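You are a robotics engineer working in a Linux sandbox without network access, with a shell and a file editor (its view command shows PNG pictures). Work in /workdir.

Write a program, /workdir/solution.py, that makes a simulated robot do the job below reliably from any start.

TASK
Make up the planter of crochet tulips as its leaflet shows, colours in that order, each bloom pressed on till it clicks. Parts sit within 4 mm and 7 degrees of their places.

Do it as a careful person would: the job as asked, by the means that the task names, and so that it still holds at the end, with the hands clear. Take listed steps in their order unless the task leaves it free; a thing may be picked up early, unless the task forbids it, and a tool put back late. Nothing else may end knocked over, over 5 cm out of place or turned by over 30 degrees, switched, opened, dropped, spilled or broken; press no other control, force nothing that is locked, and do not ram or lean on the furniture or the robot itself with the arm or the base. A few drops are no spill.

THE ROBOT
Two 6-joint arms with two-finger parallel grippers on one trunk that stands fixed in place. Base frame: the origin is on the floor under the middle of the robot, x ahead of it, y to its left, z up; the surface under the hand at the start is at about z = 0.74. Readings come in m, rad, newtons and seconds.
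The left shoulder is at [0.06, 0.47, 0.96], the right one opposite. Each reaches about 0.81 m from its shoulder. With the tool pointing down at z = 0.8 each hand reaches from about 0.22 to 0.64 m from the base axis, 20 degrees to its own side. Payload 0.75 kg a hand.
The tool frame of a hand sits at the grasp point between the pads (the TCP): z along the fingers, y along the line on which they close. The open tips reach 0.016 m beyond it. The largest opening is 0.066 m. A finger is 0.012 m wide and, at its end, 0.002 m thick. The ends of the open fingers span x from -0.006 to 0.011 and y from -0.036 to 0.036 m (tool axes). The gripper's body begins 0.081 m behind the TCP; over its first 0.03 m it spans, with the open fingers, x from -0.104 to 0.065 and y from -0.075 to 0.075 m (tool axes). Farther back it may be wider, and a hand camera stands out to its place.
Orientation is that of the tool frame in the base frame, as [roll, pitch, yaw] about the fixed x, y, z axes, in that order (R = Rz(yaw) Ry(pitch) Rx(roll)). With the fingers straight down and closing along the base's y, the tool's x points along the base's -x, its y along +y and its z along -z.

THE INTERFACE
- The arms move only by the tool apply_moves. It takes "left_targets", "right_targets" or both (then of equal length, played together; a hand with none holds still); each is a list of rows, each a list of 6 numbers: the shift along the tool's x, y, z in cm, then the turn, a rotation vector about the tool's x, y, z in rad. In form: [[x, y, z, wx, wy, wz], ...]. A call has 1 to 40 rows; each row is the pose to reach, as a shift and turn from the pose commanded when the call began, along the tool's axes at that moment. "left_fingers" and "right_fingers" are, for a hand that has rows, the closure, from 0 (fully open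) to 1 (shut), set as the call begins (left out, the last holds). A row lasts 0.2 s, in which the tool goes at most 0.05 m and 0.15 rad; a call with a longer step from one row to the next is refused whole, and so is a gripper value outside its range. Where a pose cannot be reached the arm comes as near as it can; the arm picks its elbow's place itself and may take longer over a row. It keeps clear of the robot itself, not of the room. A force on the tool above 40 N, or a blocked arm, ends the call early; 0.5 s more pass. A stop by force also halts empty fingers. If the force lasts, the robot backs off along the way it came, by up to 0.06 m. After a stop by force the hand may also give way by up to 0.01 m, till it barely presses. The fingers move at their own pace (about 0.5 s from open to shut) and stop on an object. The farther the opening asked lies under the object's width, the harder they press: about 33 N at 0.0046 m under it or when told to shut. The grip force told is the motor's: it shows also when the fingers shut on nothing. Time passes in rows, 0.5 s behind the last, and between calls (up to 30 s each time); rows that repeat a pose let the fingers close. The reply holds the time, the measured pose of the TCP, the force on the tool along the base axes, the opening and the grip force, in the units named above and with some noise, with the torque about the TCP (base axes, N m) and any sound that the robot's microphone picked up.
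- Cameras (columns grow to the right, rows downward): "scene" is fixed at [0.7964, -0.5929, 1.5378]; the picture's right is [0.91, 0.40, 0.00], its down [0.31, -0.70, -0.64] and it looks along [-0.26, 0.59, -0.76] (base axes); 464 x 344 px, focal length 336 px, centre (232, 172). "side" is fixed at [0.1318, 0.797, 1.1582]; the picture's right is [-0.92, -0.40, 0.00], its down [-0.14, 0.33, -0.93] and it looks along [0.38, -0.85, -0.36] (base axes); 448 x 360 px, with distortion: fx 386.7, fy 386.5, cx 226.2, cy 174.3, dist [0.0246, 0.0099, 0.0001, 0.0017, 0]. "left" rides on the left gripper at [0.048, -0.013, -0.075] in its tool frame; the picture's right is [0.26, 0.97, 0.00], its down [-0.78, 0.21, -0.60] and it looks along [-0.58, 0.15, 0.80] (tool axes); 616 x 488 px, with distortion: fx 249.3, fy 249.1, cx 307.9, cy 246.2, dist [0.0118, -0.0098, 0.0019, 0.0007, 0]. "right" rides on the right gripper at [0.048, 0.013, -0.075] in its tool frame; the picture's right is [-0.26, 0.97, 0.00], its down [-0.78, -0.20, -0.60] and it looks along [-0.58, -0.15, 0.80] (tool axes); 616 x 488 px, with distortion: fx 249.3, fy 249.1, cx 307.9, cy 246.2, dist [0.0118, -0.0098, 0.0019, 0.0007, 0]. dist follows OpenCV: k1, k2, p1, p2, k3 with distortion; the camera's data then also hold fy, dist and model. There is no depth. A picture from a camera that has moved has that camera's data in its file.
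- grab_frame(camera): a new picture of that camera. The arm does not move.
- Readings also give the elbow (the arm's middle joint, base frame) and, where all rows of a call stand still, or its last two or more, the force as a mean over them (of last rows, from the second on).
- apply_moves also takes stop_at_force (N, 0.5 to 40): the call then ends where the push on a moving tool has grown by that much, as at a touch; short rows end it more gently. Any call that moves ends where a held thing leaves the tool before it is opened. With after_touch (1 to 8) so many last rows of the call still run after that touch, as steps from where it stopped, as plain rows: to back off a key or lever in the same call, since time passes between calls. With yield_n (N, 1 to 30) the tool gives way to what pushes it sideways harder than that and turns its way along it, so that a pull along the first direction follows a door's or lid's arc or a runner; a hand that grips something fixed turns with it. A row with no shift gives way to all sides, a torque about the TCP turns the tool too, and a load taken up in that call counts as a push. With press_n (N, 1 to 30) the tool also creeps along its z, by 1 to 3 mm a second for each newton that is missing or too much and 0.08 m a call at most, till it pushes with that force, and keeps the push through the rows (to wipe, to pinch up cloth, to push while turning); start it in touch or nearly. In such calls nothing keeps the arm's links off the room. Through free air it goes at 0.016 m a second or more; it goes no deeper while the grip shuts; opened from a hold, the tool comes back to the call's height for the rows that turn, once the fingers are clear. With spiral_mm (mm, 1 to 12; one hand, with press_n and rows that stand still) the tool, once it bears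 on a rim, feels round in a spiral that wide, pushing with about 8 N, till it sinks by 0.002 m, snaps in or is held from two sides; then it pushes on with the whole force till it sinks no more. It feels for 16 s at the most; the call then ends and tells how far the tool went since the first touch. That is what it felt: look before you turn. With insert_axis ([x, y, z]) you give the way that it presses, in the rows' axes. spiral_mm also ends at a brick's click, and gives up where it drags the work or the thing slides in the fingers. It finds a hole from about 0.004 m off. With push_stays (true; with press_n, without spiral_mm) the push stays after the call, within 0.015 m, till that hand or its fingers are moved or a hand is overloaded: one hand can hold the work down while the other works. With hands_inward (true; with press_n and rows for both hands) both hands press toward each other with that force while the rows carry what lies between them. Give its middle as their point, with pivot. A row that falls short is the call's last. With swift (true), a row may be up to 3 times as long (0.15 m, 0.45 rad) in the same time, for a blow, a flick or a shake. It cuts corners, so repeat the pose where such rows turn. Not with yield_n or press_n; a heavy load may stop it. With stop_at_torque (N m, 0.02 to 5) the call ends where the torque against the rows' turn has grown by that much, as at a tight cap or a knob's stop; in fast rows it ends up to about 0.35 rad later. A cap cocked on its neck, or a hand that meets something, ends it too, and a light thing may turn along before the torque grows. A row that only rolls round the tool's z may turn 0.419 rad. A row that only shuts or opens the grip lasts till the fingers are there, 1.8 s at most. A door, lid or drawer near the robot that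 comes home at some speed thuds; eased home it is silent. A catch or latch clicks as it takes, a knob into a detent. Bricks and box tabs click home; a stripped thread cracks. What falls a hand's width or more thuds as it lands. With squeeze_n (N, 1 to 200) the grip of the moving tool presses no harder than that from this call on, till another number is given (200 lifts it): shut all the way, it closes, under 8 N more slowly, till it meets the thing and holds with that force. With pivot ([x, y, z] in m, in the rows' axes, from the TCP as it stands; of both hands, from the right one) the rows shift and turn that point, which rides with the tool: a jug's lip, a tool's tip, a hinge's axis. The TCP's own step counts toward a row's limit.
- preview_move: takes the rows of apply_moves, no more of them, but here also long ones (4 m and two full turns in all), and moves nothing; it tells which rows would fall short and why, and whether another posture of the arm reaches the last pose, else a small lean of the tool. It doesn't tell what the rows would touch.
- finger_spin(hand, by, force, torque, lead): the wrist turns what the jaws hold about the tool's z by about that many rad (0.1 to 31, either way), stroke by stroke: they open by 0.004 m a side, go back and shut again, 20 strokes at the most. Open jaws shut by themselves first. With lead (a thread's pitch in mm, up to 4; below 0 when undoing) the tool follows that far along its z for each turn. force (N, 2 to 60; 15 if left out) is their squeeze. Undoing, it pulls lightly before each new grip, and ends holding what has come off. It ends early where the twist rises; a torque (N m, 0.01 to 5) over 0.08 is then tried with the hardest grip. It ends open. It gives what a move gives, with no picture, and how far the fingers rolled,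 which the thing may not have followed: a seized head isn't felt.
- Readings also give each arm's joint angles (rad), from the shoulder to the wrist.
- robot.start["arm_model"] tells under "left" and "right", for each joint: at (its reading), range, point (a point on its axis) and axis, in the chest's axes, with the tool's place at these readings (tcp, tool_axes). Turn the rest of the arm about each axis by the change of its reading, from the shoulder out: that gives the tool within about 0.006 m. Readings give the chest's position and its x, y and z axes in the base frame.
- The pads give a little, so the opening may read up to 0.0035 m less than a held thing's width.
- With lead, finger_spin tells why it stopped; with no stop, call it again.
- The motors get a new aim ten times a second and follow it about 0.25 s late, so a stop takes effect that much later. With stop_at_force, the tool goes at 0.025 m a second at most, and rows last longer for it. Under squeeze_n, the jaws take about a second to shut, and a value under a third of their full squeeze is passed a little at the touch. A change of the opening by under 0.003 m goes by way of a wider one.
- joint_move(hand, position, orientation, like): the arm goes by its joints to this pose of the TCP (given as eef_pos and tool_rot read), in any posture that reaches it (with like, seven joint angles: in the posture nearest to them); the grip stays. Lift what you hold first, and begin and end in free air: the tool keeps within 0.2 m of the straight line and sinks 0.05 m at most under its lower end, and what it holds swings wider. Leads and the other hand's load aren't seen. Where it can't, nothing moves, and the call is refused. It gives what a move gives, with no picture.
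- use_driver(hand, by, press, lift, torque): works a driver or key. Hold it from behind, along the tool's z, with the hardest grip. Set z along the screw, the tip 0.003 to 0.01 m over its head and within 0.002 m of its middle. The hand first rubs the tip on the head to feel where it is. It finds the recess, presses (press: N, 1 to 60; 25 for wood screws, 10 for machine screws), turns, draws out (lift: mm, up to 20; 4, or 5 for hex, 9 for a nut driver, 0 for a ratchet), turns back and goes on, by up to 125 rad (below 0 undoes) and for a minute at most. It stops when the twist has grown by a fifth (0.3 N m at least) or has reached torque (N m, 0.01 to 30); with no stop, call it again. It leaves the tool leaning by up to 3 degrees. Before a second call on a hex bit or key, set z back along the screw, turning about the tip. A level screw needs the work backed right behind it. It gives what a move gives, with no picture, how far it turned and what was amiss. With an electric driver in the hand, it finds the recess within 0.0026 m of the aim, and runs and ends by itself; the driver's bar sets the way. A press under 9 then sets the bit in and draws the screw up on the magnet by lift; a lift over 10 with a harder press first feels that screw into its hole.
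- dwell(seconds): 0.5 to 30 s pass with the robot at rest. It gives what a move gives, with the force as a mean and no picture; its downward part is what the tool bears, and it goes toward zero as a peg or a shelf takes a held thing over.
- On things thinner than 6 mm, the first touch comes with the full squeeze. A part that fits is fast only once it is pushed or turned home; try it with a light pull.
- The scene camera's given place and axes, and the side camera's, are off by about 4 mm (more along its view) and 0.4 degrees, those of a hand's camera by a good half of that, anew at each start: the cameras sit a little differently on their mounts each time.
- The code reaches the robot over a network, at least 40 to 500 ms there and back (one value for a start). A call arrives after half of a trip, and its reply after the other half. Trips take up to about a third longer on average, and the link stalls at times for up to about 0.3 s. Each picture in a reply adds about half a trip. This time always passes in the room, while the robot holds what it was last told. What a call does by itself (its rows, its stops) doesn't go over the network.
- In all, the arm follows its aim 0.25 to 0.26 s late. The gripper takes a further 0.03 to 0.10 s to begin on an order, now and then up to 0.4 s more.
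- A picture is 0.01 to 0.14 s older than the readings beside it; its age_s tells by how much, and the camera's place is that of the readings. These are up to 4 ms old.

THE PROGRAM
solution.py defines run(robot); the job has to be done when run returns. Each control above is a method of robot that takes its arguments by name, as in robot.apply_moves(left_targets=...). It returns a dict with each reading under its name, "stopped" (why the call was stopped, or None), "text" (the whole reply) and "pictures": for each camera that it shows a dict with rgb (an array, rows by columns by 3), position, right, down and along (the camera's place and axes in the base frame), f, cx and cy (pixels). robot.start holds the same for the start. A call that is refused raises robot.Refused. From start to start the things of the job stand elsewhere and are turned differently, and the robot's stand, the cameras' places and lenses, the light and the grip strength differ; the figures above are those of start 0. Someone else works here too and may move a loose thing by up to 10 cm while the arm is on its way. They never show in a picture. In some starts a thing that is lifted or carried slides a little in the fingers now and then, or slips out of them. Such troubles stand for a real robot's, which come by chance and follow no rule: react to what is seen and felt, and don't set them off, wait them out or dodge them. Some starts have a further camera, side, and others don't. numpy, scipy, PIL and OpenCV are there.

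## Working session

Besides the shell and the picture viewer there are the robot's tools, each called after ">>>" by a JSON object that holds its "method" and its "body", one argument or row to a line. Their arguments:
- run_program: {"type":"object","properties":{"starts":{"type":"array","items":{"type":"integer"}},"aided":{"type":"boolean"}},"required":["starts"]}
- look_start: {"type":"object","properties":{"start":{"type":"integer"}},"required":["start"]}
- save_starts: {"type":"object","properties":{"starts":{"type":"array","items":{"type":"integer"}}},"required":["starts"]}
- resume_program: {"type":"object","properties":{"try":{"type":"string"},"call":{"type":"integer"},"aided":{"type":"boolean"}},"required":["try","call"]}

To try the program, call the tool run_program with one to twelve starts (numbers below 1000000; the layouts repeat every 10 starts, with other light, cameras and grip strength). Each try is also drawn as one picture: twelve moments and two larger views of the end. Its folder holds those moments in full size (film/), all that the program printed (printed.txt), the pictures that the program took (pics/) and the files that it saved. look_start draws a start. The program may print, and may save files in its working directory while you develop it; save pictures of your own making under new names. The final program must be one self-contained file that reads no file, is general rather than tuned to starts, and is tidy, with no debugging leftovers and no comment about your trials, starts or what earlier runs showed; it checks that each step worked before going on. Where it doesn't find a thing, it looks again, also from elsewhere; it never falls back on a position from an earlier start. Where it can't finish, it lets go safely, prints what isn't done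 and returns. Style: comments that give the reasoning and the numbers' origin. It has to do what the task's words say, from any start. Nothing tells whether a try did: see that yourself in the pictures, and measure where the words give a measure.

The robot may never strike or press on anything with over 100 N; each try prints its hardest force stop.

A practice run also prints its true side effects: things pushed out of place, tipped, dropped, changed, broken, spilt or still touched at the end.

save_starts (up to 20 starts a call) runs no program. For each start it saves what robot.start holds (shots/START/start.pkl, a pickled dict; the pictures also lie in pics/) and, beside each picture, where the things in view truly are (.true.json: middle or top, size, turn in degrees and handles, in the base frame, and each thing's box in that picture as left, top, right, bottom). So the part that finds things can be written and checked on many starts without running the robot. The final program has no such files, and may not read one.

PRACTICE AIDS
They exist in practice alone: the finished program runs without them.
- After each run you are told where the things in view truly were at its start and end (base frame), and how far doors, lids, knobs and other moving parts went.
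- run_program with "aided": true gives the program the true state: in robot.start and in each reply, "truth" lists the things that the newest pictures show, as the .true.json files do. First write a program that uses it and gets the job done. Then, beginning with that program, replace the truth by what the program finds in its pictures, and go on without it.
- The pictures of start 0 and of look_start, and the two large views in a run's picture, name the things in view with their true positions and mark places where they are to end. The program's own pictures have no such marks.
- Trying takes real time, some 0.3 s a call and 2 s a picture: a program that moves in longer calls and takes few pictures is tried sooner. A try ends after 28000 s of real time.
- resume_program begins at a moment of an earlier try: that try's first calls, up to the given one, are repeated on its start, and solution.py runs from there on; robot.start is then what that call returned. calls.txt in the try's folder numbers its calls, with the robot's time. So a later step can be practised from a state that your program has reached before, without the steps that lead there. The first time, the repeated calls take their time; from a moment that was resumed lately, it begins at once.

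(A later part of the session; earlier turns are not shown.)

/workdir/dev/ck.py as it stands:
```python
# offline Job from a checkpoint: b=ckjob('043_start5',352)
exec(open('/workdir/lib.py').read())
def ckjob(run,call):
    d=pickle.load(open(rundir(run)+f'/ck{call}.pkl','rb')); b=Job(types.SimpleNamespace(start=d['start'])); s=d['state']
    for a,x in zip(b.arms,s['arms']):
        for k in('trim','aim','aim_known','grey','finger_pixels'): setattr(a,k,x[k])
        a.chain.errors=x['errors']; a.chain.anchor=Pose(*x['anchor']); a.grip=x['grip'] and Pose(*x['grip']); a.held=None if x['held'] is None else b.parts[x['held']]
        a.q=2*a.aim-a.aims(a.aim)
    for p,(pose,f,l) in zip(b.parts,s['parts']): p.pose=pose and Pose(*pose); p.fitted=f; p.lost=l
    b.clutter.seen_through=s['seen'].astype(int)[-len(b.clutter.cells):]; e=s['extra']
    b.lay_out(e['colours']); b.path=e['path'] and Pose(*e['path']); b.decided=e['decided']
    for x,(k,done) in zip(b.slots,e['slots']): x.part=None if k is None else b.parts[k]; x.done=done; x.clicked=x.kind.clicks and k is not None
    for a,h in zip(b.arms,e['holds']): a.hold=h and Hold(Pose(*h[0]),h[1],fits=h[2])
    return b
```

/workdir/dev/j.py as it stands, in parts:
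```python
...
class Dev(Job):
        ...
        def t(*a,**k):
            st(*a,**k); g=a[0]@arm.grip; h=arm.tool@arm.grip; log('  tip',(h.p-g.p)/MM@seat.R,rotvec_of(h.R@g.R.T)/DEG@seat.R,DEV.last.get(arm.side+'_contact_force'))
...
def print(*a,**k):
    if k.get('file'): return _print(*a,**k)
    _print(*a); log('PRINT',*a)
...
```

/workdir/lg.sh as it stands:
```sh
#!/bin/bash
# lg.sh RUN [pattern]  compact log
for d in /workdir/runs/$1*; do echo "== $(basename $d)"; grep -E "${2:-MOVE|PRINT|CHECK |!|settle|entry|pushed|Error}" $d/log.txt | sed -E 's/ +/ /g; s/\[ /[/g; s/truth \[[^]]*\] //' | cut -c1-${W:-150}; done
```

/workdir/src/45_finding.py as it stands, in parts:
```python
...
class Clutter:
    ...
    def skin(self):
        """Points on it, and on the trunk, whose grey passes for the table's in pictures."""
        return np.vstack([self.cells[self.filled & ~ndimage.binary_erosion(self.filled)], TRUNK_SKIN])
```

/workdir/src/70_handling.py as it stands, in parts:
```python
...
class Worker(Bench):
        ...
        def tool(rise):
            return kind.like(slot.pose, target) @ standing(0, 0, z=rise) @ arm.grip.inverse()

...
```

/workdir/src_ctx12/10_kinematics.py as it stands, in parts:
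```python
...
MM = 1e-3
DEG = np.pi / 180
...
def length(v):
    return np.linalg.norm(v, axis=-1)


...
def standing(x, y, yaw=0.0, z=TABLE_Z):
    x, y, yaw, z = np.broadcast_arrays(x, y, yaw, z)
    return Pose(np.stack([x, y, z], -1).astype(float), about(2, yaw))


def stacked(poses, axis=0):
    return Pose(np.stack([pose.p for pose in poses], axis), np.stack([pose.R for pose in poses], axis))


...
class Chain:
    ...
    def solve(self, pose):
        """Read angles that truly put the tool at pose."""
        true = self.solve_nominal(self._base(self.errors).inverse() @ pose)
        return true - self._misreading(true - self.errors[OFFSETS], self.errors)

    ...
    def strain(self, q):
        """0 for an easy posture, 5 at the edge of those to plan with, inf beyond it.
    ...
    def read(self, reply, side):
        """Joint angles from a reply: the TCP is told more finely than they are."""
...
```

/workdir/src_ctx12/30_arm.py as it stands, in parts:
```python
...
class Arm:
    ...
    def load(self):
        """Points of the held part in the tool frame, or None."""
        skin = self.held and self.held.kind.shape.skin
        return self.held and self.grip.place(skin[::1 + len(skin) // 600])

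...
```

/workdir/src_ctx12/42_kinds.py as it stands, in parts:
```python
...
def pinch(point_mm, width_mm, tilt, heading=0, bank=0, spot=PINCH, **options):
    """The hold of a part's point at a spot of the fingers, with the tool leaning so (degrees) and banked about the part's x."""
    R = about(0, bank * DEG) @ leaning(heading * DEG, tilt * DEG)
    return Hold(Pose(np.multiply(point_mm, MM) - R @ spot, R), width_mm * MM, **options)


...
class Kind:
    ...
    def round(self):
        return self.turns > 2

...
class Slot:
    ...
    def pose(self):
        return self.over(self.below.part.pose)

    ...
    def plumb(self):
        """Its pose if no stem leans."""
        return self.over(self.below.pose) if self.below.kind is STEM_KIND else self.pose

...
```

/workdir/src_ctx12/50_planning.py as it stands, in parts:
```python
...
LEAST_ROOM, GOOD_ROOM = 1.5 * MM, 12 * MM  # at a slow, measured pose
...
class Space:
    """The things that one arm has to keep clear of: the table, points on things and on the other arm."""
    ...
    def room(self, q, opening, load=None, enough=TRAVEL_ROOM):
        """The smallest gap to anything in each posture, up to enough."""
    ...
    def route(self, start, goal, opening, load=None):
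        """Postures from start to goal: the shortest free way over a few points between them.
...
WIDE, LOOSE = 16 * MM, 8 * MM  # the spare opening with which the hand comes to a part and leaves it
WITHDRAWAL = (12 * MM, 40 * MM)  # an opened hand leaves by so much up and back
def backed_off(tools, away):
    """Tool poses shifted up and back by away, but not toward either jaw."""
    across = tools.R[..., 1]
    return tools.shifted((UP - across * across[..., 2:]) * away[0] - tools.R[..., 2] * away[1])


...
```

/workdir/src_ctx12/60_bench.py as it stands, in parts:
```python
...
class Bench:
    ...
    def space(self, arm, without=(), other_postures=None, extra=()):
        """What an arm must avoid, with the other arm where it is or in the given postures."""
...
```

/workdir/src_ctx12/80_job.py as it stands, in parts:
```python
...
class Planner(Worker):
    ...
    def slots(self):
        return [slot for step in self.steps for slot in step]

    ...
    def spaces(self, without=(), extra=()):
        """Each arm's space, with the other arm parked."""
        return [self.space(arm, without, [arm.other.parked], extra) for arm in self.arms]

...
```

```bash
cd /workdir && cat > /tmp/a.py <<'E'
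exec(open('/workdir/dev/ck.py').read())
link,V,st=load('054_start132')
for i,v in enumerate(V):
    if 490<v.call<572:
        T=[(t['yaw'],t['centre']) for t in v.truth if 'leaf' in t['name'] and length(np.array(t['centre'][:2])-[.478,.104])<.02]
        print(i,v.call,v.arm.side,T,v.pose.p*100)
E
python3 /tmp/a.py; sed -n 495,560p runs/054_start132/calls.txt | cut -c1-150; cat src/50_planning.py
```

```text
121 493 left [(12.0, [0.479, 0.103, 0.836])] [44.67 20.06 82.76]
122 494 right [(12.0, [0.479, 0.103, 0.836])] [ 33.59  -3.06 100.57]
123 497 left [(12.0, [0.479, 0.103, 0.836])] [43.86 23.19 86.3 ]
124 498 right [(12.0, [0.479, 0.103, 0.836])] [ 33.6   -3.07 100.58]
125 503 left [(-5.0, [0.478, 0.104, 0.836])] [58.36 25.58 87.14]
126 511 left [(-5.0, [0.478, 0.104, 0.836])] [58.78 22.5  84.37]
127 513 left [(-5.0, [0.478, 0.104, 0.836])] [42.78 46.1  84.15]
128 520 left [(-5.0, [0.478, 0.104, 0.836])] [40.46 48.69 84.74]
129 524 left [(-5.0, [0.478, 0.104, 0.836])] [55.08 51.66 83.58]
130 530 left [(-5.0, [0.478, 0.104, 0.836])] [54.22 49.82 80.03]
131 533 right [(-5.0, [0.478, 0.104, 0.836])] [30.46 -4.9  97.86]
132 534 left [(-5.0, [0.478, 0.104, 0.836])] [35.07 17.68 94.21]
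133 549 left [(-5.0, [0.479, 0.104, 0.836])] [34.89 17.81 82.98]
134 550 right [(-5.0, [0.479, 0.104, 0.836])] [30.55 -4.98 97.93]
135 553 left [(-5.0, [0.479, 0.104, 0.836])] [34.   20.86 86.45]
136 554 right [(-5.0, [0.479, 0.104, 0.836])] [30.56 -4.98 97.94]
137 559 left [(-5.0, [0.479, 0.104, 0.836])] [37.26  6.12 96.96]
138 561 left [(-5.0, [0.479, 0.104, 0.836])] [49.   26.54 96.91]
139 563 left [(-5.0, [0.479, 0.104, 0.836])] [27.32 12.44 96.92]
140 565 left [(-5.0, [0.479, 0.104, 0.836])] [47.85 24.6  97.07]
141 567 left [(-5.0, [0.479, 0.104, 0.836])] [19.19 -2.33 97.01]
142 569 left [(-5.0, [0.479, 0.104, 0.836])] [29.36 22.24 97.02]
143 571 left [(-5.0, [0.479, 0.104, 0.836])] [31.18 10.72 96.98]
495 941.7 s apply_moves
496 945.0 s apply_moves
497 945.1 s grab_frame
498 945.3 s grab_frame
499 951.0 s apply_moves
500 957.8 s apply_moves
501 958.6 s apply_moves
502 961.4 s apply_moves
503 961.5 s grab_frame
504 964.1 s apply_moves
505 966.5 s apply_moves
506 968.1 s apply_moves
507 969.4 s apply_moves
508 971.4 s apply_moves
509 972.4 s apply_moves
510 975.0 s apply_moves
511 975.1 s grab_frame
512 979.7 s apply_moves
513 979.9 s grab_frame
514 982.4 s apply_moves
515 983.6 s apply_moves
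516 984.8 s apply_moves
517 985.9 s apply_moves
518 986.9 s apply_moves
519 990.1 s apply_moves
520 990.2 s grab_frame
521 993.4 s apply_moves
522 994.4 s apply_moves
523 997.9 s apply_moves
524 998.0 s grab_frame
525 1000.5 s apply_moves
526 1002.9 s apply_moves
527 1004.1 s apply_moves
528 1006.2 s apply_moves
529 1008.8 s apply_moves
530 1008.9 s grab_frame
531 1014.0 s apply_moves
532 1019.8 s apply_moves
533 1019.9 s grab_frame
534 1020.1 s grab_frame
535 1022.4 s apply_moves
536 1023.8 s apply_moves
537 1025.2 s apply_moves
538 1026.6 s apply_moves
539 1028.0 s apply_moves
540 1029.5 s apply_moves
541 1030.9 s apply_moves
542 1032.3 s apply_moves
543 1033.7 s apply_moves
544 1034.9 s apply_moves
545 1036.1 s apply_moves
546 1037.3 s apply_moves
547 1038.6 s apply_moves
548 1039.6 s apply_moves
549 1039.7 s grab_frame
550 1039.9 s grab_frame
551 1040.9 s apply_moves
552 1044.1 s apply_moves
553 1044.2 s grab_frame
554 1044.4 s grab_frame
555 1050.1 s apply_moves
556 1056.5 s apply_moves
557 1057.5 s apply_moves
558 1061.0 s apply_moves
559 1061.1 s grab_frame
560 1067.4 s apply_moves


# ----------------------------------------------------------------------------
# Planning: room for the hand, routes, holds and places to watch from
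# ----------------------------------------------------------------------------

LEAST_ROOM, GOOD_ROOM = 1.5 * MM, 12 * MM  # at a slow, measured pose
TRAVEL_ROOM = 20 * MM  # on the move, where the arm trails and cuts corners
TRAVEL_HEIGHT = 85 * MM  # over the tallest loose part, which someone may have moved
LINK_RADIUS = 40 * MM
BETWEEN_ARMS = 15 * MM  # extra, since the robot's own guard bends the moves before they touch


class NoWay(Trouble):
    """The arm has not moved, as it found no free way."""


def link_axes(arm, q):
    """Points along the upper arm and the forearm."""
    elbow, wrist = arm.chain.links(q)[:2]
    share = np.linspace(0, 1, 9)[:, None]
    return np.concatenate([elbow[..., None, :] + share * (end - elbow)[..., None, :]
                           for end in (arm.chain.shoulder, wrist)], axis=-2)


def hand_corners(opening):
    finger = FINGER.corners + [0, opening / 2, 0]
    return np.vstack([finger, finger * [1, -1, 1], HAND_BODY.corners])


def height(tools, opening, load=None):
    """The gap between hand and table in each pose; load holds points of a held part, in the tool frame."""
    points = np.vstack([hand_corners(opening)] + [load] * (load is not None))
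    return (tools.R[..., 2, :] @ points.T).min(-1) + tools.p[..., 2] - TABLE_Z


def off_trunk(tools):
    """The gap between the hand's corners and the robot's trunk in each pose."""
    x, z = (tools.R[..., k, :] @ HAND_BODY.corners.T + tools.p[..., k, None] for k in (0, 2))
    return np.maximum(x - TRUNK_X, z - TRUNK_Z).min(-1)


def tightness(room):
    """What speaks against a pose with so little room."""
    return np.where(room < LEAST_ROOM, np.inf, 3 * np.maximum(1 - room / GOOD_ROOM, 0) ** 2)


def arm_skin(arm, q, opening):
    """Points on the surface of an arm and its hand."""
    finger = FINGER.skin[::3] + [0, opening / 2, 0]
    hand = np.vstack([finger, finger * [1, -1, 1], HAND_BODY.skin[::12]])
    ball = LINK_RADIUS * unit([way for way in itertools.product((-1, 0, 1), repeat=3) if any(way)])
    return np.vstack([arm.chain.tool(q).place(hand), (link_axes(arm, q)[:, None] + ball).reshape(-1, 3)])


class Space:
    """The things that one arm has to keep clear of: the table, points on things and on the other arm."""

    def __init__(self, arm, things, other_arm=np.zeros((0, 3))):
        self.arm = arm
        self.tree = cKDTree(np.vstack([things, other_arm]))
        self.points = np.ascontiguousarray(self.tree.data.T, np.float32)
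        self.extra = np.r_[np.zeros(len(things)), np.full(len(other_arm), BETWEEN_ARMS)]

    def room(self, q, opening, load=None, enough=TRAVEL_ROOM):
        """The smallest gap to anything in each posture, up to enough."""
        tools, corners = self.arm.chain.tool(q), hand_corners(opening)
        room = np.minimum(height(tools, opening, load), self._gaps(link_axes(self.arm, q), LINK_RADIUS, enough))
        if load is not None:
            room = np.minimum(room, self._gaps(tools.place(load), 2 * MM, enough))
        low, high = corners.min(0) - enough - BETWEEN_ARMS, corners.max(0) + enough + BETWEEN_ARMS
        for k in np.flatnonzero(room > 0):
            x, y, z = np.float32(tools.R[k].T) @ self.points - np.float32(tools.p[k] @ tools.R[k])[:, None]
            y = np.abs(y)
            near = np.flatnonzero((x > low[0]) & (x < high[0]) & (y < high[1]) & (z > low[2]) & (z < high[2]))
            local = np.c_[x[near], y[near], z[near]]
            gaps = np.minimum(HAND_BODY.gap(local), FINGER.gap(local - [0, opening / 2, 0]))
            room[k] = (gaps - self.extra[near]).min(initial=room[k])
        return room

    def _gaps(self, centres, radius, enough):
        gaps, nearest = self.tree.query(centres, distance_upper_bound=enough + BETWEEN_ARMS + radius)
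        return (gaps - radius - np.r_[self.extra, 0][nearest]).min(-1, initial=enough)

    def route(self, start, goal, opening, load=None):
        """Postures from start to goal: the shortest free way over a few points between them.

        The ends may be tight and low; the room and the height asked for grow with the distance from them.
        """
        chain, ends = self.arm.chain, np.array([start, goal])
        tools, end_room = chain.tool(ends), self.room(ends, opening, load)
        end_height = height(tools, opening, load)
        vias = [chain.solve(tools.shifted(UP * up * MM - tools.R[..., 2] * back * MM))
                for up, back in ((0, 50), (0, 100), (50, 0), (50, 50), (100, 0), (60, 120), (170, 60))]
        random = np.random.default_rng(0)
        mixes = random.dirichlet([1] * 3, 30) @ np.vstack([vias[-1], self.arm.parked]) + random.normal(0, 0.15, (30, 6))
        nodes = np.vstack(vias + [self.arm.parked, mixes])
        nodes = np.vstack([ends, nodes[chain.possible(nodes)]])
        sweep = length((nodes[:, None] - nodes) * [0.5, 0.5, 0.4, 0.15, 0.2, 0.1])  # about what the hand moves
        cost, free = sweep + 0.03, set()

        def leg(i, j):
            return np.linspace(nodes[i], nodes[j], int(sweep[i, j] / (12 * MM)) + 3)

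        def blocked(i, j):
            q = leg(i, j)
            way = chain.tool(q).p[:, None] - tools.p
            need = np.minimum((end_room - 2 * MM + 0.25 * np.maximum(length(way) - 60 * MM, 0)).min(1), TRAVEL_ROOM)
            high = np.minimum((end_height - 10 * MM + 0.5 * length(way[..., :2])).min(1), TRAVEL_HEIGHT)
            return (height(chain.tool(q), opening, load) < high).any() or (self.room(q, opening, load) < need).any()

        while True:
            before = sparse.csgraph.dijkstra(cost, indices=0, return_predecessors=True)[1]
            if before[1] < 0:
                raise NoWay(f"there is no free way for the {self.arm.side} arm")
            way = [1]
            while way[0]:
                way.insert(0, before[way[0]])
            for i, j in zip(way, way[1:]):
                if (i, j) not in free and blocked(i, j):
                    cost[i, j] = cost[j, i] = np.inf
                    break
                free.add((i, j))
            else:
                return np.vstack([leg(i, j)[1:] for i, j in zip(way, way[1:])])


SETTING_RISE = 30 * MM  # a part is set down on the table from so high
WIDE, LOOSE = 16 * MM, 8 * MM  # the spare opening with which the hand comes to a part and leaves it
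WITHDRAWAL = (12 * MM, 40 * MM)  # an opened hand leaves by so much up and back


def backed_off(tools, away):
    """Tool poses shifted up and back by away, but not toward either jaw."""
    across = tools.R[..., 1]
    return tools.shifted((UP - across * across[..., 2:]) * away[0] - tools.R[..., 2] * away[1])


def rough_holds(part):
    """Any pinches that the open hand can get round, for a part that lies so that no proper hold can be had.

    A pinch is judged by nine lines from pad to pad: most must pass through the part, about equally far.
    """
    kind, skin, holds = part.kind, part.skin, []
    pose, across = kind.turned(part.pose)[0], np.arange(-33, 34) * MM
    lines = np.array(block((1 * MM, 4.5 * MM, 8 * MM), across, (5 * MM, 9.5 * MM, 14 * MM)))
    spots = pose.place([hull.points.mean(0) for hull in kind.shape.hulls] + [hold.tool.place(PINCH) for hold in kind.holds[::5]])
    for spot, heading, tilt, bank in itertools.product(spots, range(0, 360, 15), (10, 30, 45), (0, -15, 15)):
        R = leaning(heading * DEG, tilt * DEG) @ about(0, bank * DEG)
        tool = Pose(spot - R @ PINCH, R)
        tool = tool.shifted(UP * max(2 * MM - height(tool, 40 * MM), 0))
        inside = kind.shape.gap(pose.local(tool.place(lines))).reshape(3, -1, 3) < 0.3 * MM
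        pieces, _ = ndimage.label(inside.any((0, 2)))  # of two blades, only the one at the spot is meant
        inside &= (pieces == pieces[np.argmax((pieces > 0) / (np.abs(across) + MM))])[:, None]
        hit = inside.any(1)
        if hit.sum() < 6:
            continue
        first, last = across[inside.argmax(1)[hit]], -across[inside[:, ::-1].argmax(1)[hit]]
        tool = tool.shifted(R[:, 1] * (first.min() + last.max()) / 2)
        dislike = ((np.ptp(first) + np.ptp(last)) / (8 * MM)) ** 2 + (9 - hit.sum()) / 2
        dislike += length(pose.local(spot) - kind.shape.middle) / (30 * MM)
        hold = Hold(pose.inverse() @ tool, last.max() - first.min(), dislike, fits=False, squeeze=12, rough=True)
        local = np.vstack([backed_off(tool, np.multiply(kind.approach, share)).local(skin) for share in (0, 0.2, 0.5)])
        local[:, 1] = np.abs(local[:, 1]) - hold.opening(WIDE) / 2
        holds += [hold] * bool(dislike < 8 and FINGER.gap(local).min() > 2 * MM)
    return holds


class Stop:
    """The ways in which an arm could take a part from some places, or leave it there.

    There is a way for each place, each turn in which the part looks the same and
    each hold. At first a way costs only the arm's strain and the nearness of trunk and
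    table; the room between other things, which is slow to work out, is added on demand.
    """

    def __init__(self, space, kind, places, holds, rise=None):
        """Without rise the part is taken; else it is brought down from so high above."""
        self.space, self.arm, self.holds, self.checked = space, space.arm, holds, set()
        self.rise, self.away, self.spare = (kind.lift, kind.approach, WIDE) if rise is None else (rise, WITHDRAWAL, LOOSE)
        self.places = kind.turned(places)
        chain, tools = self.arm.chain, self.places[:, :, None] @ stacked([hold.tool for hold in holds])
        near = length(tools.p - chain.hand * tools.R[..., 2] - chain.shoulder) < chain.upper + chain.fore
        sensible = near & (tools.R[..., 2, 2] < -0.25) & (np.abs(tools.R[..., 2, 1]) < np.sin(kind.bank * DEG))
        q = self.postures(tools[sensible])
        # Where the wrist would spin on so short a way, it is nearly straight in between.
        smooth = np.abs(q - q[:, :1]).max((1, 2), initial=0) < 1.2
        strain = chain.strain(q)
        cramp = tightness(np.minimum(off_trunk(tools[sensible]), off_trunk(backed_off(tools[sensible], self.away))))
        self.strain, self.cost = np.full((2,) + sensible.shape, np.inf)
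        self.strain[sensible] = np.where(smooth, (strain[:, 0] + strain.max(1)) / 2 + cramp, np.inf)
        self.cost[sensible] = self.strain[sensible] + tightness(height(tools[sensible], holds[0].width + self.spare))

    def postures(self, tools):
        """At the part, on the open hand's way (two) and on the part's way straight up (three)."""
        poses = [backed_off(tools, np.multiply(self.away, share)) for share in (0, 0.35, 1)]
        poses += [tools.shifted(UP * self.rise * share) for share in (0.15, 0.5, 1)]
        return self.arm.chain.solve(stacked(poses, tools.p.ndim - 1))

    def check(self, way):
        space, hold = self.space, self.holds[way[2]]
        q = self.postures(self.places[way[:2]] @ hold.tool)
        room = space.room(q[:3], hold.opening(self.spare), enough=GOOD_ROOM).min()
        if room > LEAST_ROOM:
            room = min(room, space.room(q[3:], hold.width, enough=GOOD_ROOM).min())
        self.cost[way] = self.strain[way] + tightness(room)
        self.checked.add(way)

    def best(self):
        """The cheapest way: its place, turn and hold."""
        while True:
            way = np.unravel_index(self.cost.argmin(), self.cost.shape)
            if way in self.checked or np.isinf(self.cost[way]):
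                return way
            self.check(way)

    def cheapest(self):
        return self.cost[self.best()]


@dataclass
class Move:
    """The first move of a plan: an arm takes a part at source and leaves it at target."""
    cost: float = np.inf  # of the whole plan
    arm: Arm = None
    hold: Hold = None
    source: Pose = None
    target: Pose = None
    last: bool = True
    away: tuple = None  # from where the open hand comes
    spare: float = None  # and with how much spare opening

    @property
    def spoilt(self):
        """Whether the part has turned so far in the fingers that the move has to be planned anew."""
        return length(rotvec_of(self.arm.grip.R @ self.hold.tool.R)) > 6 * DEG


def first_move(starts, goals, goal_cost=0.0, puts=(), picks=(), stage_cost=0.0, direct=True):
    """The cheapest plan from starts to goals, with up to two rests on the table between.

    starts, goals, puts and picks have a Stop for each arm; a grip is
    an arm together with a hold. Room is checked only along the best plan so far.
    """
    def costs(stops):
        return np.concatenate([stop.cost.min(1) for stop in stops], axis=1)  # by place and grip

    def way(stops, place, grip):
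        side, hold = divmod(grip, len(starts[0].holds))
        return stops[side], (place, stops[side].cost[place, :, hold].argmin(), hold)

    dislike = np.array([hold.dislike for stop in starts for hold in stop.holds])
    while True:
        start, goal = costs(starts)[0] + dislike, costs(goals) + np.reshape(goal_cost, (-1, 1))
        onward, resting = [goal.min(0)], []
        if puts:
            put, pick = costs(puts), costs(picks) + dislike
            for _ in range(2):
                resting.append((pick + onward[-1]).min(1) + stage_cost)
                via = (put + resting[-1][:, None]).min(0)
                onward.append(np.minimum(onward[0], via))
            if not direct:
                onward[-1] = via
        grip = (start + onward[-1]).argmin()
        total, plan = start[grip] + onward[-1][grip], [way(starts, 0, grip)]
        if np.isinf(total):
            return Move()
        for left in reversed(range(len(resting))):
            if onward[left + 1][grip] != onward[0][grip]:
                place = (put[:, grip] + resting[left]).argmin()
                plan.append(way(puts, place, grip))
                grip = (pick[place] + onward[left]).argmin()
                plan.append(way(picks, place, grip))
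        plan.append(way(goals, goal[:, grip].argmin(), grip))
        unchecked = [(stop, index) for stop, index in plan[:1] + plan[:0:-1] if index not in stop.checked]
        if not unchecked:
            (start, source), (end, target) = plan[:2]
            return Move(total, start.arm, start.holds[source[2]], start.places[source[:2]], end.places[target[:2]],
                        len(plan) == 2, start.away, start.spare)
        stop, index = unchecked[0]
        stop.check(index)


def lookouts(space, points, parts, eyes, nearest, steepness):
    """Postures from which an arm's camera sees these points, the best first.

    A good one is near, is not hidden by the parts or a hand, and looks across
    the lines of sight from the eyes that have looked already, and down by about steepness.
    """
    arm, middle = space.arm, points.mean(0)
    around, up, far, lift, pan = (grid.ravel() for grid in np.meshgrid(
        np.arange(0, 360, 15) * DEG, np.array([22, 33, 45, 60]) * DEG, nearest * np.array([1, 1.25, 1.55, 1.95, 2.45, 3.4]),
        np.array([2, 12, 22]) * DEG, np.array([-25, 0, 25]) * DEG))
    eye = middle + far[:, None] * (about(2, around) @ about(1, -up))[..., 0]
    tools = arm.looking(eye, eye + apply(about(2, pan), middle - eye), lift)
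    q = arm.chain.solve(tools)
    strain = arm.chain.strain(q)
    able = strain < 2.5
    eye, tools, q, strain, around, up, far = (column[able] for column in (eye, tools, q, strain, around, up, far))
    seen = np.zeros(len(q))
    for point in points:
        rays = unit(eye - point)
        met = [hand_entry(arm.other.tool, arm.other.opening, point, rays),
               hand_entry(UPRIGHT, FULL_OPENING, arm.chain.mount().p, -apply(transposed(tools.R), rays), 4 * MM, body=False)]
        met += [part.met(point, rays) for part in parts]
        # What stands close behind is in the way too if it is green, like most that is measured.
        behind = [part.met(point, -rays, 2 * MM) for part in parts if part.kind in (STEM_KIND, LEAVES_KIND)]
        x, y, z = np.abs(apply(transposed(tools.R @ arm.chain.mount().R), rays).T)
        met.append(np.where((x < 1.1 * z) & (y < 0.85 * z), np.inf, 0))  # the picture spans 1.23 by 0.98 each way
        seen += np.isinf(np.min(met, axis=0)) * (1 - 0.7 * np.isfinite(np.min(behind + [far * np.inf], axis=0)))
    worth = (seen / len(points)) ** 2 / far / (1 + strain / 2) / (1 + ((up - steepness) / (25 * DEG)) ** 2)
    for k, earlier in enumerate(eyes):
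        apart = around - np.arctan2(*(earlier - middle)[1::-1])
        worth *= 0.1 + (np.sin(apart) ** 2 if k == 0 else np.minimum(wrap(apart) ** 2, 0.3))
    for k in np.argsort(-worth):
        if worth[k] > 0 and space.room(q[k:k + 1], FULL_OPENING)[0] >= TRAVEL_ROOM:
            yield q[k]
```

```bash
cd /workdir && cat src/30_arm.py; ls runs/054_start132 | head -50 | tr '\n' ' '; grep -n CHECKPOINT runs/054_start132/log.txt | sed -n 8,16p
```

```text
# ----------------------------------------------------------------------------
# Moving a soft, sticky arm precisely
# ----------------------------------------------------------------------------

class Trouble(Exception):
    """A step that did not work; the caller may look again and retry."""


class Hopeless(Exception):
    """The job can't be finished."""


FULL_OPENING = 66 * MM
FULL_SQUEEZE = 200  # N; this lifts the limit

# A joint rests below its aim by SAG for each N m of weight on it, and friction
# holds it back by STICK plus STICK_BY_LOAD for each N m. It yields by GIVE for
# each N m of a push. All are in rad, measured as aim minus reading.
SAG = np.array([0, 3.0, 2.9, 16, 12, 0]) * 1e-3
STICK = np.array([4.0, 3.5, 3.0, 2, 2, 4]) * 1e-3
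STICK_BY_LOAD = np.array([0, 1.3, 1.2, 0, 0, 0]) * 1e-3
GIVE = np.array([3.0, 4.0, 3.7, 16, 11, 40]) * 1e-3


class Arm:
    """One arm, steered through the aims of its joints so as to allow for their lag."""

    def __init__(self, link, side):
        self.link, self.side = link, side
        self.chain = Chain(link.robot.start, side)
        self.update(link.robot.start)
        self.trim = np.zeros((2, 6))  # learnt lag beyond the model, going down and going up
        self.lose_aim()
        # Parked, the hand hangs in front of its shoulder, 0.3 m above the table.
        self.parked = self.chain.solve(Pose(self.chain.shoulder + [0.24, 0, 0.09], leaning(0, 0.1)))
        self.held = None  # the part in the fingers
        self.grip = None  # its pose in the tool frame
        self.hold = None  # how it was taken
        self.misses = 0  # and how often it has missed its place since

    def update(self, reply):
        self.q = self.chain.read(reply, self.side)
        self.opening = reply[self.side + "_gripper_width"]

    @property
    def tool(self):
        return self.chain.tool(self.q)

    @property
    def other(self):
        return next(arm for arm in self.link.arms.values() if arm is not self)

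    @property
    def load(self):
        """Points of the held part in the tool frame, or None."""
        skin = self.held and self.held.kind.shape.skin
        return self.held and self.grip.place(skin[::1 + len(skin) // 600])

    def learn_camera(self, views):
        """Find the fingers in this camera's pictures; they are its grey card."""
        brightest = np.max([view.rgb.max(2) for view in views], axis=0)
        always_dark = (brightest < 0.45 * np.percentile(brightest, 75)).astype(np.uint8)
        core = cv2.erode(always_dark, np.ones((9, 9))) > 0
        self.grey = np.mean([view.rgb[core].mean(0) for view in views], axis=0)
        self.finger_pixels = cv2.dilate(always_dark, np.ones((13, 13))) > 0

    def aims(self, q, way=0):
        """The aims that bring the joints to q, going up (way 1), down (-1) or resting (0)."""
        load = self.chain.weight_torque(q)
        trim = (self.trim[0] * (1 - way) + self.trim[1] * (1 + way)) / 2
        return q - SAG * load + way * (STICK + STICK_BY_LOAD * np.abs(load)) + trim

    def lose_aim(self):
        """Rows count from the commanded pose, which after a stop can only be guessed."""
        self.aim, self.aim_known = self.aims(self.q), False

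    def regain_aim(self):
        """joint_move takes an absolute pose, so it makes the commanded pose known again."""
        aim = self.aims(self.q)
        pose = self.chain.nominal(aim)
        with contextlib.suppress(Trouble):
            reply = self.link.call("joint_move", hand=self.side, position=pose.p.tolist(),
                                   orientation=Rotation.from_matrix(pose.R).as_euler("xyz").tolist(),
                                   like=np.insert(aim * self.chain.sign, 2, 0.0).tolist())
            self.aim, self.aim_known = aim, not reply["stopped"]

    def _rows(self, poses, **options):
        """Command poses of the faultless arm's tool, 40 at the most."""
        rows = self.chain.nominal(self.aim).inverse() @ poses
        reply = self.link.call("apply_moves", **options, **{
            self.side + "_targets": np.c_[rows.p * 100, rotvec_of(rows.R).round(9)].tolist()})
        self.aim = self.chain.solve_nominal(poses[-1])
        if reply["stopped"]:
            self.lose_aim()
        self.check_grip()
        if reply["stopped"]:
            raise Trouble(f"the {self.side} arm was stopped: {reply['stopped']}")

    def check_grip(self):
        if self.held and self.opening < self.hold.width / 2:
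            part = self.release()
            part.lost = True
            raise Trouble(f"the {part.kind.name} slipped out of the fingers")

    def release(self):
        """Note that the held part is held no longer."""
        part, self.held = self.held, None
        part.pose = self.tool @ self.grip
        return part

    def _steps(self, path):
        """How far the tool shifts and turns from each posture to the next."""
        pose = self.chain.nominal(path)
        return length(np.diff(pose.p, axis=0)), length(rotvec_of(pose.R[1:] @ transposed(pose.R[:-1])))

    def send(self, aims):
        """Command these aims, with rows put between where a step is near the limits of 0.05 m and 0.15 rad."""
        aims = np.vstack([self.aim, aims])
        shifts, turns = self._steps(aims)
        cuts = np.maximum(shifts / 0.045, turns / 0.135)
        cuts[0] = max(cuts[0], np.abs(aims[1] - aims[0]).max() / 0.03)  # a gentle start
        aims = np.vstack([np.linspace(a, b, int(cut) + 2)[1:] for a, b, cut in zip(aims, aims[1:], cuts)])
        for first in range(0, len(aims), 40):
            self._rows(self.chain.nominal(aims[first:first + 40]))

    def _paced(self, path, stride):
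        """The path cut into even rows, with a gentle start and end."""
        shifts, turns = self._steps(path)
        effort = np.max([shifts / stride, turns / 0.11, np.abs(np.diff(path, axis=0)).max(1) / 0.15], axis=0)
        done = np.r_[0, np.cumsum(effort + 1e-9)]
        rows = np.arange(np.ceil(done[-1]) + 1) + 0.5
        share = np.cumsum(np.minimum(1, np.minimum(rows, rows[::-1])))
        marks = np.r_[0, share / share[-1]] * done[-1]
        return np.stack([np.interp(marks, done, joint) for joint in path.T], axis=1)

    def follow(self, path, stride=0.03, relax=True, learn=True):
        """Go through these postures, by stride a row.

        A joint that is held by friction slowly creeps on to its aim, so at the
        end the aims are relaxed to the middle of the friction band.
        """
        path = self._paced(np.vstack([self.q, path]), stride)
        way = np.clip(np.diff(path, axis=0) / 0.05e-3, -1, 1)
        aims = self.aims(path[1:], way)
        self.send(np.vstack([aims, aims[-1], aims[-1]] + [self.aims(path[-1])] * relax))
        miss = path[-1] - self.q
        if np.abs(miss).max() > 0.08:  # far more than friction and load explain
            self.lose_aim()
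            raise Trouble(f"the {self.side} arm did not arrive")
        if learn:
            lesson = np.clip(miss, -0.01, 0.01) * (np.abs(way[-1]) == 1)
            self.trim += lesson * (0.3 + 0.15 * np.outer([-1, 1], way[-1]))
            self.trim = np.clip(self.trim, -0.03, 0.03)

    def straight(self, goal, stride=0.01, **options):
        path = self.chain.solve(self.tool.toward(goal, np.linspace(0, 1, 16)[1:]))
        if not self.chain.possible(path).all() or np.abs(np.diff(path, axis=0)).max() > 0.5:
            raise Trouble(f"the {self.side} arm can't go straight there")
        self.follow(path, stride, **options)

    def slide(self, shift, stride=0.003):
        """Shift the aim without any turn, which would add a jitter of some mrad."""
        rows = int(np.clip(np.ceil(length(shift) / stride), 2, 39))
        share = np.r_[np.arange(1, rows + 1), rows] / rows
        self._rows(self.chain.nominal(self.aim).shifted(share[:, None] * shift))

    def _speeds(self, point):
        """How a point that rides with the tool moves with each joint."""
        J = self.chain.jacobian(self.q + self.chain.errors[OFFSETS])
        return J[:3] - cross_matrix(self.tool.R @ point) @ J[3:]

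    def settle(self, goal, point, tolerance, tries=5):
        """Nudge the arm till a point that rides with the tool is at goal.

        Each joint is taken as a hinge with play: it stays put till its aim has
        left the friction band. The band is taken narrow so as to fall short.
        """
        for _ in range(tries):
            wanted, shift = goal - self.tool.place(point), np.zeros(3)
            if length(wanted) < tolerance:
                break
            low = np.minimum(self.aims(self.q, -0.8), self.aim)
            high = np.maximum(self.aims(self.q, 0.8), self.aim)
            by_shift, speeds = np.linalg.inv(self.chain.jacobian(self.aim))[:, :3], self._speeds(point)
            for _ in range(60):
                aim = self.aim + by_shift @ shift
                shift += 0.6 * (wanted - speeds @ (aim - np.clip(aim, low, high)))
            self.slide(shift)
        return length(goal - self.tool.place(point))

    def come_down_to(self, pose, point, tolerance):
        """Arrive at pose from above with this point of the tool on its plumb line.

        Each arrival scatters by about 1 mm, but the readings show by how much,
        and from there a short way straight down drifts by only a third of that.
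        So the hand bobs up and comes down again till an arrival is good.
        """
        bias = np.zeros(3)
        for attempt in range(14):
            bob = pose.shifted(bias + np.outer([8, 4, 0], UP) * MM)
            self.follow(self.chain.solve(bob), stride=0.004, relax=False, learn=attempt % 4 == 0)
            miss = pose.place(point) - self.tool.place(point)
            if length(miss[:2]) < tolerance * (1 + attempt / 10) and abs(miss[2]) < 1.5 * MM:
                return
            if attempt > 1 and length(miss) > 5 * MM:
                raise Trouble(f"something holds the {self.side} hand back")
            bias = np.clip(bias + 0.5 * miss * (attempt % 4 > 0), -4 * MM, 4 * MM)

    def lower(self, point, bottom, force, step, done=lambda: False):
        """Take a point of the tool straight down to bottom, pushing with force at the most.

        Aiming deeper would make a blocked tool skid sideways, as the joints give
        unequally. So the way that is owed is turned into a force, and each joint
        is given its own share of that force.
        """
        start, lag = self.tool, self.aim - self.aims(self.q)
        top = start.place(point)
        wanted, drift = top[2], np.zeros(3)
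        while not done():
            at, speeds = self.tool.place(point), self._speeds(point)
            owed = max(at[2] - wanted, 0)
            push = owed / (speeds[2] ** 2 @ GIVE)
            if push > force or at[2] < bottom[2] - 2 * MM:
                break
            advance = np.clip(at[2] - bottom[2], 3 * MM, step)
            wanted -= advance
            drift[:2] += 0.5 * np.clip(bottom - at, -2 * MM, 2 * MM)[:2]
            drift = np.clip(drift, -4 * MM, 4 * MM)
            q = self.chain.solve(start.shifted(drift + UP * (wanted + owed - top[2])))
            aim = self.aims(q) + lag - GIVE * speeds[2] * push
            self.send(np.array([(self.aim + aim) / 2, aim, aim]))
        self.send(np.array([self.aims(self.q)] * 2))

    def fingers(self, opening, squeeze=FULL_SQUEEZE):
        closure = float(np.clip(1 - opening / FULL_OPENING, 0, 1))
        self._rows(self.chain.nominal(self.aim[None]), squeeze_n=squeeze, **{self.side + "_fingers": closure})

    def look(self):
        picture = self.link.call("grab_frame", camera=self.side)["pictures"][self.side]
        for arm in (self, self.other):
            arm.check_grip()
        return View(picture, self, self.other)

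    def looking(self, eye, at, lift=20 * DEG):
        """Tool poses from which the camera at eye sees at, lift off the fingers' direction.

        The open fingers hide the sides of the picture from about 22 degrees on.
        """
        gaze = unit(at - eye)
        R = leaning(np.arctan2(gaze[..., 1], gaze[..., 0]), np.arccos(-gaze[..., 2]) - lift)
        return Pose(eye - apply(R, self.chain.mount().p), R)


class Link:
    """The robot's two arms, kept up to date by every reply."""

    def __init__(self, robot):
        self.robot = robot
        self.pressing = None  # the slot that a click would come from
        self.arms = {side: Arm(self, side) for side in ("left", "right")}

    def call(self, name, **arguments):
        try:
            reply = getattr(self.robot, name)(**arguments)
        except self.robot.Refused as refusal:
            raise Trouble(f"{name} was refused: {refusal}") from None
        sounds = [line for line in reply["text"].splitlines() if line.startswith("heard")]
        if self.pressing and any("snap" in sound or "click" in sound for sound in sounds):
            self.pressing.clicked = True
        for arm in self.arms.values():
            if arm.side + "_eef_pos" in reply:
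                arm.update(reply)
        return reply
calls.txt ck100.pkl ck147.pkl ck185.pkl ck219.pkl ck254.pkl ck295.pkl ck331.pkl ck371.pkl ck407.pkl ck441.pkl ck463.pkl ck499.pkl ck520.pkl ck555.pkl ck569.pkl ck573.pkl ck577.pkl ck581.pkl ck584.pkl ck588.pkl ck592.pkl ck596.pkl ck600.pkl ck612.pkl ck647.pkl ck66.pkl ck694.pkl ck723.pkl ck757.pkl ck801.pkl ck830.pkl ck85.pkl ck857.pkl ck870.pkl ck901.pkl ck915.pkl film film.png log.txt pics printed.txt solution.py views.pkl 66:[219 439s] CHECKPOINT 219 
76:[254 496s] CHECKPOINT 254 
86:[295 566s] CHECKPOINT 295 
96:[331 626s] CHECKPOINT 331 
97:[331 626s] CHECKPOINT 331 
107:[371 696s] CHECKPOINT 371 
117:[407 764s] CHECKPOINT 407 
127:[441 838s] CHECKPOINT 441 
131:[463 884s] CHECKPOINT 463 
```

```bash
cd /workdir && cat > /tmp/a.py <<'E'
exec(open('/workdir/dev/ck.py').read())
link,V,st=load('054_start132')
b=ckjob('054_start132',499); arm=b.arms[0]; arm.q=V[123].q; arm.opening=V[123].opening
goal=V[125].q; print('open',arm.opening,V[125].opening)
sp=b.space(arm); op=min(arm.opening,V[125].opening)
path=sp.route(arm.q,goal,op)
leaf=b.slots[7].part
sl=Space(arm,leaf.skin)
r=sp.room(path,max(arm.opening,V[125].opening)); rl=sl.room(path,arm.opening,enough=.05)
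for q,a,c in zip(path,r,rl): t=arm.chain.tool(q); print(t.p*100,q,'%.1f %.1f'%(a/MM,c/MM))
print(leaf.pose.p, leaf.skin[:,2].max())
E
python3 /tmp/a.py | head -70
```

```text
open 0.0258 0.0189
[47.99 14.49 85.92] [-0.42  0.54  1.81 -1.49  0.7   2.05] 1.3 1.3
[48.7  14.76 85.97] [-0.41  0.54  1.79 -1.47  0.69  2.  ] 0.7 0.7
[49.42 15.04 86.02] [-0.4   0.55  1.77 -1.45  0.69  1.95] 1.0 1.0
[50.13 15.34 86.07] [-0.39  0.56  1.75 -1.42  0.68  1.9 ] 3.3 3.3
[50.85 15.65 86.13] [-0.39  0.56  1.73 -1.4   0.68  1.85] 10.9 10.9
[51.56 15.97 86.19] [-0.38  0.57  1.71 -1.38  0.68  1.8 ] 18.3 18.3
[52.28 16.31 86.26] [-0.37  0.58  1.69 -1.36  0.67  1.74] 19.9 25.7
[53.   16.66 86.33] [-0.36  0.59  1.67 -1.34  0.67  1.69] 18.3 33.0
[53.72 17.02 86.4 ] [-0.35  0.59  1.65 -1.32  0.66  1.64] 16.7 40.2
[54.44 17.4  86.48] [-0.34  0.6   1.63 -1.3   0.66  1.59] 19.4 47.2
[55.16 17.79 86.57] [-0.34  0.61  1.61 -1.28  0.66  1.54] 20.0 50.0
[55.87 18.2  86.66] [-0.33  0.61  1.59 -1.26  0.65  1.49] 20.0 50.0
[56.59 18.62 86.75] [-0.32  0.62  1.57 -1.24  0.65  1.43] 20.0 50.0
[57.3  19.05 86.86] [-0.31  0.63  1.55 -1.22  0.64  1.38] 20.0 50.0
[58.01 19.49 86.96] [-0.3   0.63  1.53 -1.2   0.64  1.33] 20.0 50.0
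[58.72 19.95 87.08] [-0.29  0.64  1.51 -1.17  0.63  1.28] 20.0 50.0
[59.43 20.43 87.2 ] [-0.29  0.65  1.49 -1.15  0.63  1.23] 20.0 50.0
[60.13 20.91 87.32] [-0.28  0.65  1.47 -1.13  0.63  1.18] 20.0 50.0
[60.83 21.41 87.46] [-0.27  0.66  1.45 -1.11  0.62  1.12] 20.0 50.0
[61.53 21.93 87.6 ] [-0.26  0.67  1.43 -1.09  0.62  1.07] 20.0 50.0
[62.22 22.45 87.74] [-0.25  0.68  1.41 -1.07  0.61  1.02] 20.0 50.0
[62.9  22.99 87.9 ] [-0.24  0.68  1.39 -1.05  0.61  0.97] 20.0 50.0
[63.58 23.54 88.06] [-0.23  0.69  1.37 -1.03  0.61  0.92] 20.0 50.0
[64.26 24.1  88.23] [-0.23  0.7   1.35 -1.01  0.6   0.87] 20.0 50.0
[64.53 23.82 87.91] [-0.23  0.71  1.33 -1.    0.6   0.86] 20.0 50.0
[64.79 23.53 87.59] [-0.24  0.73  1.32 -1.    0.6   0.85] 20.0 50.0
[65.04 23.25 87.27] [-0.24  0.74  1.3  -1.    0.6   0.84] 20.0 50.0
[65.29 22.96 86.94] [-0.24  0.76  1.28 -0.99  0.6   0.84] 20.0 50.0
[65.52 22.67 86.61] [-0.25  0.77  1.26 -0.99  0.59  0.83] 20.0 50.0
[65.76 22.38 86.27] [-0.25  0.79  1.25 -0.98  0.59  0.82] 20.0 50.0
[65.98 22.09 85.93] [-0.26  0.8   1.23 -0.98  0.59  0.82] 20.0 50.0
[66.2  21.79 85.59] [-0.26  0.82  1.21 -0.98  0.59  0.81] 20.0 50.0
[66.4  21.5  85.25] [-0.27  0.84  1.19 -0.97  0.59  0.8 ] 20.0 50.0
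[66.61 21.21 84.9 ] [-0.27  0.85  1.18 -0.97  0.58  0.79] 20.0 50.0
[0.48 0.11 0.8 ] 0.8731595490989542
```

```bash
cd /workdir && grep -h "MOVE adjust.*leaf" runs/0[45]*/log.txt | wc -l; grep "CHECK .* leaf pair.*False" runs/04[6-9]*/log.txt runs/05*/log.txt | cut -d: -f1 | uniq -c; cat > /tmp/a.py <<'E'
exec(open('/workdir/dev/ck.py').read())
b=ckjob('054_start132',573)
for k in range(6,11):
  slot=b.slots[k]; part=slot.part
  for sp in b.spaces([part]):
    for flip in (0,180):
      for tilt in (25,36,40,45,52):
        row=[]
        for yaw in range(-24,25,4):
            tool=slot.plumb@standing(0,0,(flip+yaw)*DEG,0)@pinch((0,0,17),17.8,tilt,90).tool
            q=sp.arm.chain.solve(stacked([backed_off(tool,np.multiply(WITHDRAWAL,s)) for s in (0,.35,1)]))
            row.append(sp.room(q,17.8*MM+LOOSE,enough=GOOD_ROOM).min()/MM if np.isfinite(sp.arm.chain.strain(q)).all() else np.nan)
        if np.nanmax(row+[-9])>0: print(k,sp.arm.side,flip,tilt,np.round(row).tolist())
E
python3 /tmp/a.py 2>&1 | head -70
```

```text
108
      3 runs/046_start13/log.txt
      1 runs/046_start14/log.txt
      1 runs/046_start19/log.txt
      1 runs/049_start108/log.txt
      3 runs/051_start119/log.txt
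      4 runs/051_start123/log.txt
     12 runs/054_start132/log.txt
6 left 180 25 [2.0, 1.0, -3.0, -6.0, -7.0, -9.0, -10.0, -12.0, -12.0, -12.0, -12.0, -12.0, -12.0]
6 left 180 36 [5.0, 5.0, 3.0, 1.0, -1.0, -3.0, -6.0, -9.0, -12.0, -13.0, -12.0, -11.0, -12.0]
6 left 180 40 [5.0, 4.0, 3.0, 1.0, -1.0, -3.0, -6.0, -9.0, -12.0, -13.0, -13.0, -13.0, -10.0]
6 left 180 45 [4.0, 5.0, 4.0, 1.0, -1.0, -3.0, -6.0, -9.0, -12.0, -13.0, -13.0, -13.0, -13.0]
6 left 180 52 [5.0, 5.0, 4.0, 1.0, -1.0, -3.0, -6.0, -9.0, -12.0, -13.0, -13.0, -13.0, -13.0]
7 left 180 36 [-7.0, -5.0, -3.0, -1.0, 0.0, 2.0, 3.0, 2.0, 1.0, -1.0, -3.0, -5.0, -7.0]
7 left 180 40 [-7.0, -5.0, -3.0, -1.0, 1.0, 2.0, 4.0, 2.0, 1.0, -1.0, -3.0, -5.0, -7.0]
7 left 180 45 [-7.0, -5.0, -3.0, -1.0, 1.0, 2.0, 4.0, 3.0, 1.0, -1.0, -3.0, -5.0, -7.0]
7 left 180 52 [-6.0, -4.0, -2.0, -1.0, 1.0, 4.0, 5.0, 3.0, 1.0, -0.0, -3.0, -5.0, -7.0]
8 left 180 40 [-10.0, -10.0, -7.0, -3.0, -1.0, 2.0, 1.0, -2.0, -5.0, -8.0, -11.0, -13.0, -11.0]
8 left 180 45 [-13.0, -10.0, -7.0, -3.0, -0.0, 3.0, 1.0, -2.0, -5.0, -8.0, -11.0, -13.0, -13.0]
8 left 180 52 [-13.0, -10.0, -7.0, -3.0, -0.0, 3.0, 1.0, -2.0, -5.0, -8.0, -11.0, -13.0, -14.0]
8 right 0 40 [-6.0, -4.0, -2.0, -0.0, 2.0, 0.0, -2.0, -4.0, nan, nan, nan, nan, nan]
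8 right 0 45 [-6.0, -4.0, -2.0, -0.0, 2.0, 4.0, 3.0, 0.0, -2.0, nan, nan, nan, nan]
8 right 0 52 [-6.0, -4.0, -2.0, 0.0, 2.0, 4.0, 5.0, 5.0, 3.0, nan, nan, nan, nan]
9 left 180 25 [-6.0, -3.0, -1.0, 0.0, 2.0, 3.0, 3.0, 2.0, 1.0, -0.0, -2.0, -4.0, -6.0]
9 left 180 36 [-6.0, -3.0, -1.0, 0.0, 2.0, 3.0, 4.0, 2.0, 1.0, -0.0, -2.0, -4.0, -6.0]
9 left 180 40 [-6.0, -3.0, -1.0, 0.0, 2.0, 4.0, 4.0, 3.0, 1.0, -0.0, -2.0, -4.0, nan]
9 left 180 45 [-6.0, -3.0, -1.0, 0.0, 2.0, 4.0, 4.0, 3.0, 2.0, -0.0, -2.0, -4.0, -6.0]
9 left 180 52 [-6.0, -3.0, -1.0, 1.0, 2.0, 5.0, 5.0, 5.0, 2.0, 0.0, -2.0, -4.0, nan]
10 left 180 36 [-8.0, -10.0, -11.0, -9.0, -6.0, -3.0, -0.0, 2.0, 5.0, 5.0, 5.0, nan, nan]
10 left 180 40 [-11.0, -13.0, -12.0, -9.0, -6.0, -3.0, -0.0, 2.0, 4.0, 5.0, nan, nan, nan]
10 left 180 45 [-13.0, -14.0, -12.0, -9.0, -6.0, -3.0, -0.0, 2.0, 5.0, 4.0, 4.0, nan, nan]
10 left 180 52 [-13.0, -14.0, -12.0, -9.0, -6.0, -3.0, -0.0, 2.0, 5.0, 5.0, 5.0, nan, nan]
10 right 0 36 [4.0, 5.0, 5.0, 5.0, 4.0, 4.0, 4.0, 3.0, 1.0, -0.0, -2.0, -4.0, -7.0]
10 right 0 40 [4.0, 4.0, 5.0, 4.0, 4.0, 4.0, 4.0, 3.0, 1.0, -0.0, -2.0, -4.0, -7.0]
10 right 0 45 [4.0, 5.0, 4.0, 5.0, 5.0, 5.0, 5.0, 3.0, 1.0, -0.0, -2.0, -4.0, -7.0]
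10 right 0 52 [5.0, 5.0, 5.0, 5.0, 5.0, 5.0, 5.0, 4.0, 1.0, -0.0, -2.0, -4.0, -7.0]
```

```bash
cd /workdir && for r in 046_start13 049_start108 051_start119 051_start123; do W=150 ./lg.sh $r 'CHECK .* leaf pair.*False|adjust .* leaf|END|Giving' | head -12; done; grep -h "CHECK .* leaf pair" runs/05[14]*/log.txt | python3 -c "
import sys,re,numpy as np
y=[float(re.findall(r'\[([^\]]*)\]',l)[2].split()[2]) for l in sys.stdin]
print(len(y),np.histogram(np.abs(y),[0,1,2,3,4,5,7,10,30])[0])"
```

```text
== 046_start13
[456 849s] CHECK 8 leaf pair 0.4 False [-0.5 -0.8 -0.3] [-0. 0.1 -5.2] d[6. -1.2 -1. ] yaw-111.0 tilt0 z[0.8, 0.872]
[515 958s] CHECK 10 leaf pair 0.3 False [0.3 -1.4 -0.2] [-0. 0. 11.4] d[7.3 -1.5 -0.7] yaw86.0 tilt0 z[0.8, 0.872]
[658 1206s] CHECK 9 leaf pair 0.4 False [-1.2 0.5 -0.1] [0.2 0.4 -7. ] d[6.8 -1.5 -0.9] yaw-112.0 tilt0 z[0.8, 0.872]
[939 1721s] PRINT Giving up: too much went wrong
== 049_start108
[468 914s] CHECK 8 leaf pair 0.3 False [1.5 0.2 0. ] [-0.2 -0. -5.2] d[-2. -0.7 -0.7] yaw-121.0 tilt0 z[0.8, 0.872]
[469 920s] MOVE adjust 8 leaf pair left 3.3 h-30 t52
[1117 2062s] PRINT END done=17/17
== 051_start119
[578 1167s] CHECK 7 leaf pair 0.4 False [0.2 0. -0. ] [-0.4 -0.4 5.3] d[-0.3 -0.9 -0.8] yaw-100.0 tilt0 z[0.8, 0.872]
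[655 1332s] CHECK 7 leaf pair 0.2 False [0.2 -0.5 0.6] [0.4 -0. 6.4] d[0.2 -0.5 -1.1] yaw-100.0 tilt0 z[0.8, 0.872]
[660 1348s] CHECK 7 leaf pair 0.4 False [0.4 -0.6 0.5] [0.1 -0.3 5.3] d[0.7 -0.6 -1.2] yaw-100.0 tilt0 z[0.8, 0.872]
[660 1348s] MOVE adjust 7 leaf pair left 2.5 h-10 t52
[1010 2033s] PRINT END done=17/17
== 051_start123
[408 898s] CHECK 6 leaf pair 0.5 False [-1.5 1.4 -0.1] [0.2 0.7 6.2] d[8.2 -3.7 -0.1] yaw81.0 tilt0 z[0.8, 0.872]
[415 919s] CHECK 6 leaf pair 0.4 False [1.8 0.7 -0.1] [-0.1 0.1 6.4] d[5.7 -3.1 0. ] yaw81.0 tilt0 z[0.8, 0.872]
[415 919s] MOVE adjust 6 leaf pair left 2.5 h-9 t52
[534 1160s] CHECK 10 leaf pair 0.5 False [-0.6 -0.1 0.5] [-0. -0.2 7.9] d[7.2 -2.6 -1.2] yaw-96.0 tilt0 z[0.8, 0.872]
[540 1184s] CHECK 10 leaf pair 0.3 False [0.3 -0.3 0.2] [-0. -0. 9.1] d[7. -2.4 -2.1] yaw-96.0 tilt0 z[0.8, 0.872]
[540 1184s] MOVE adjust 10 leaf pair left 2.3 h-6 t52
[1247 2782s] PRINT END done=16/17
504 [347 111  14   6   7   5   2  12]
```

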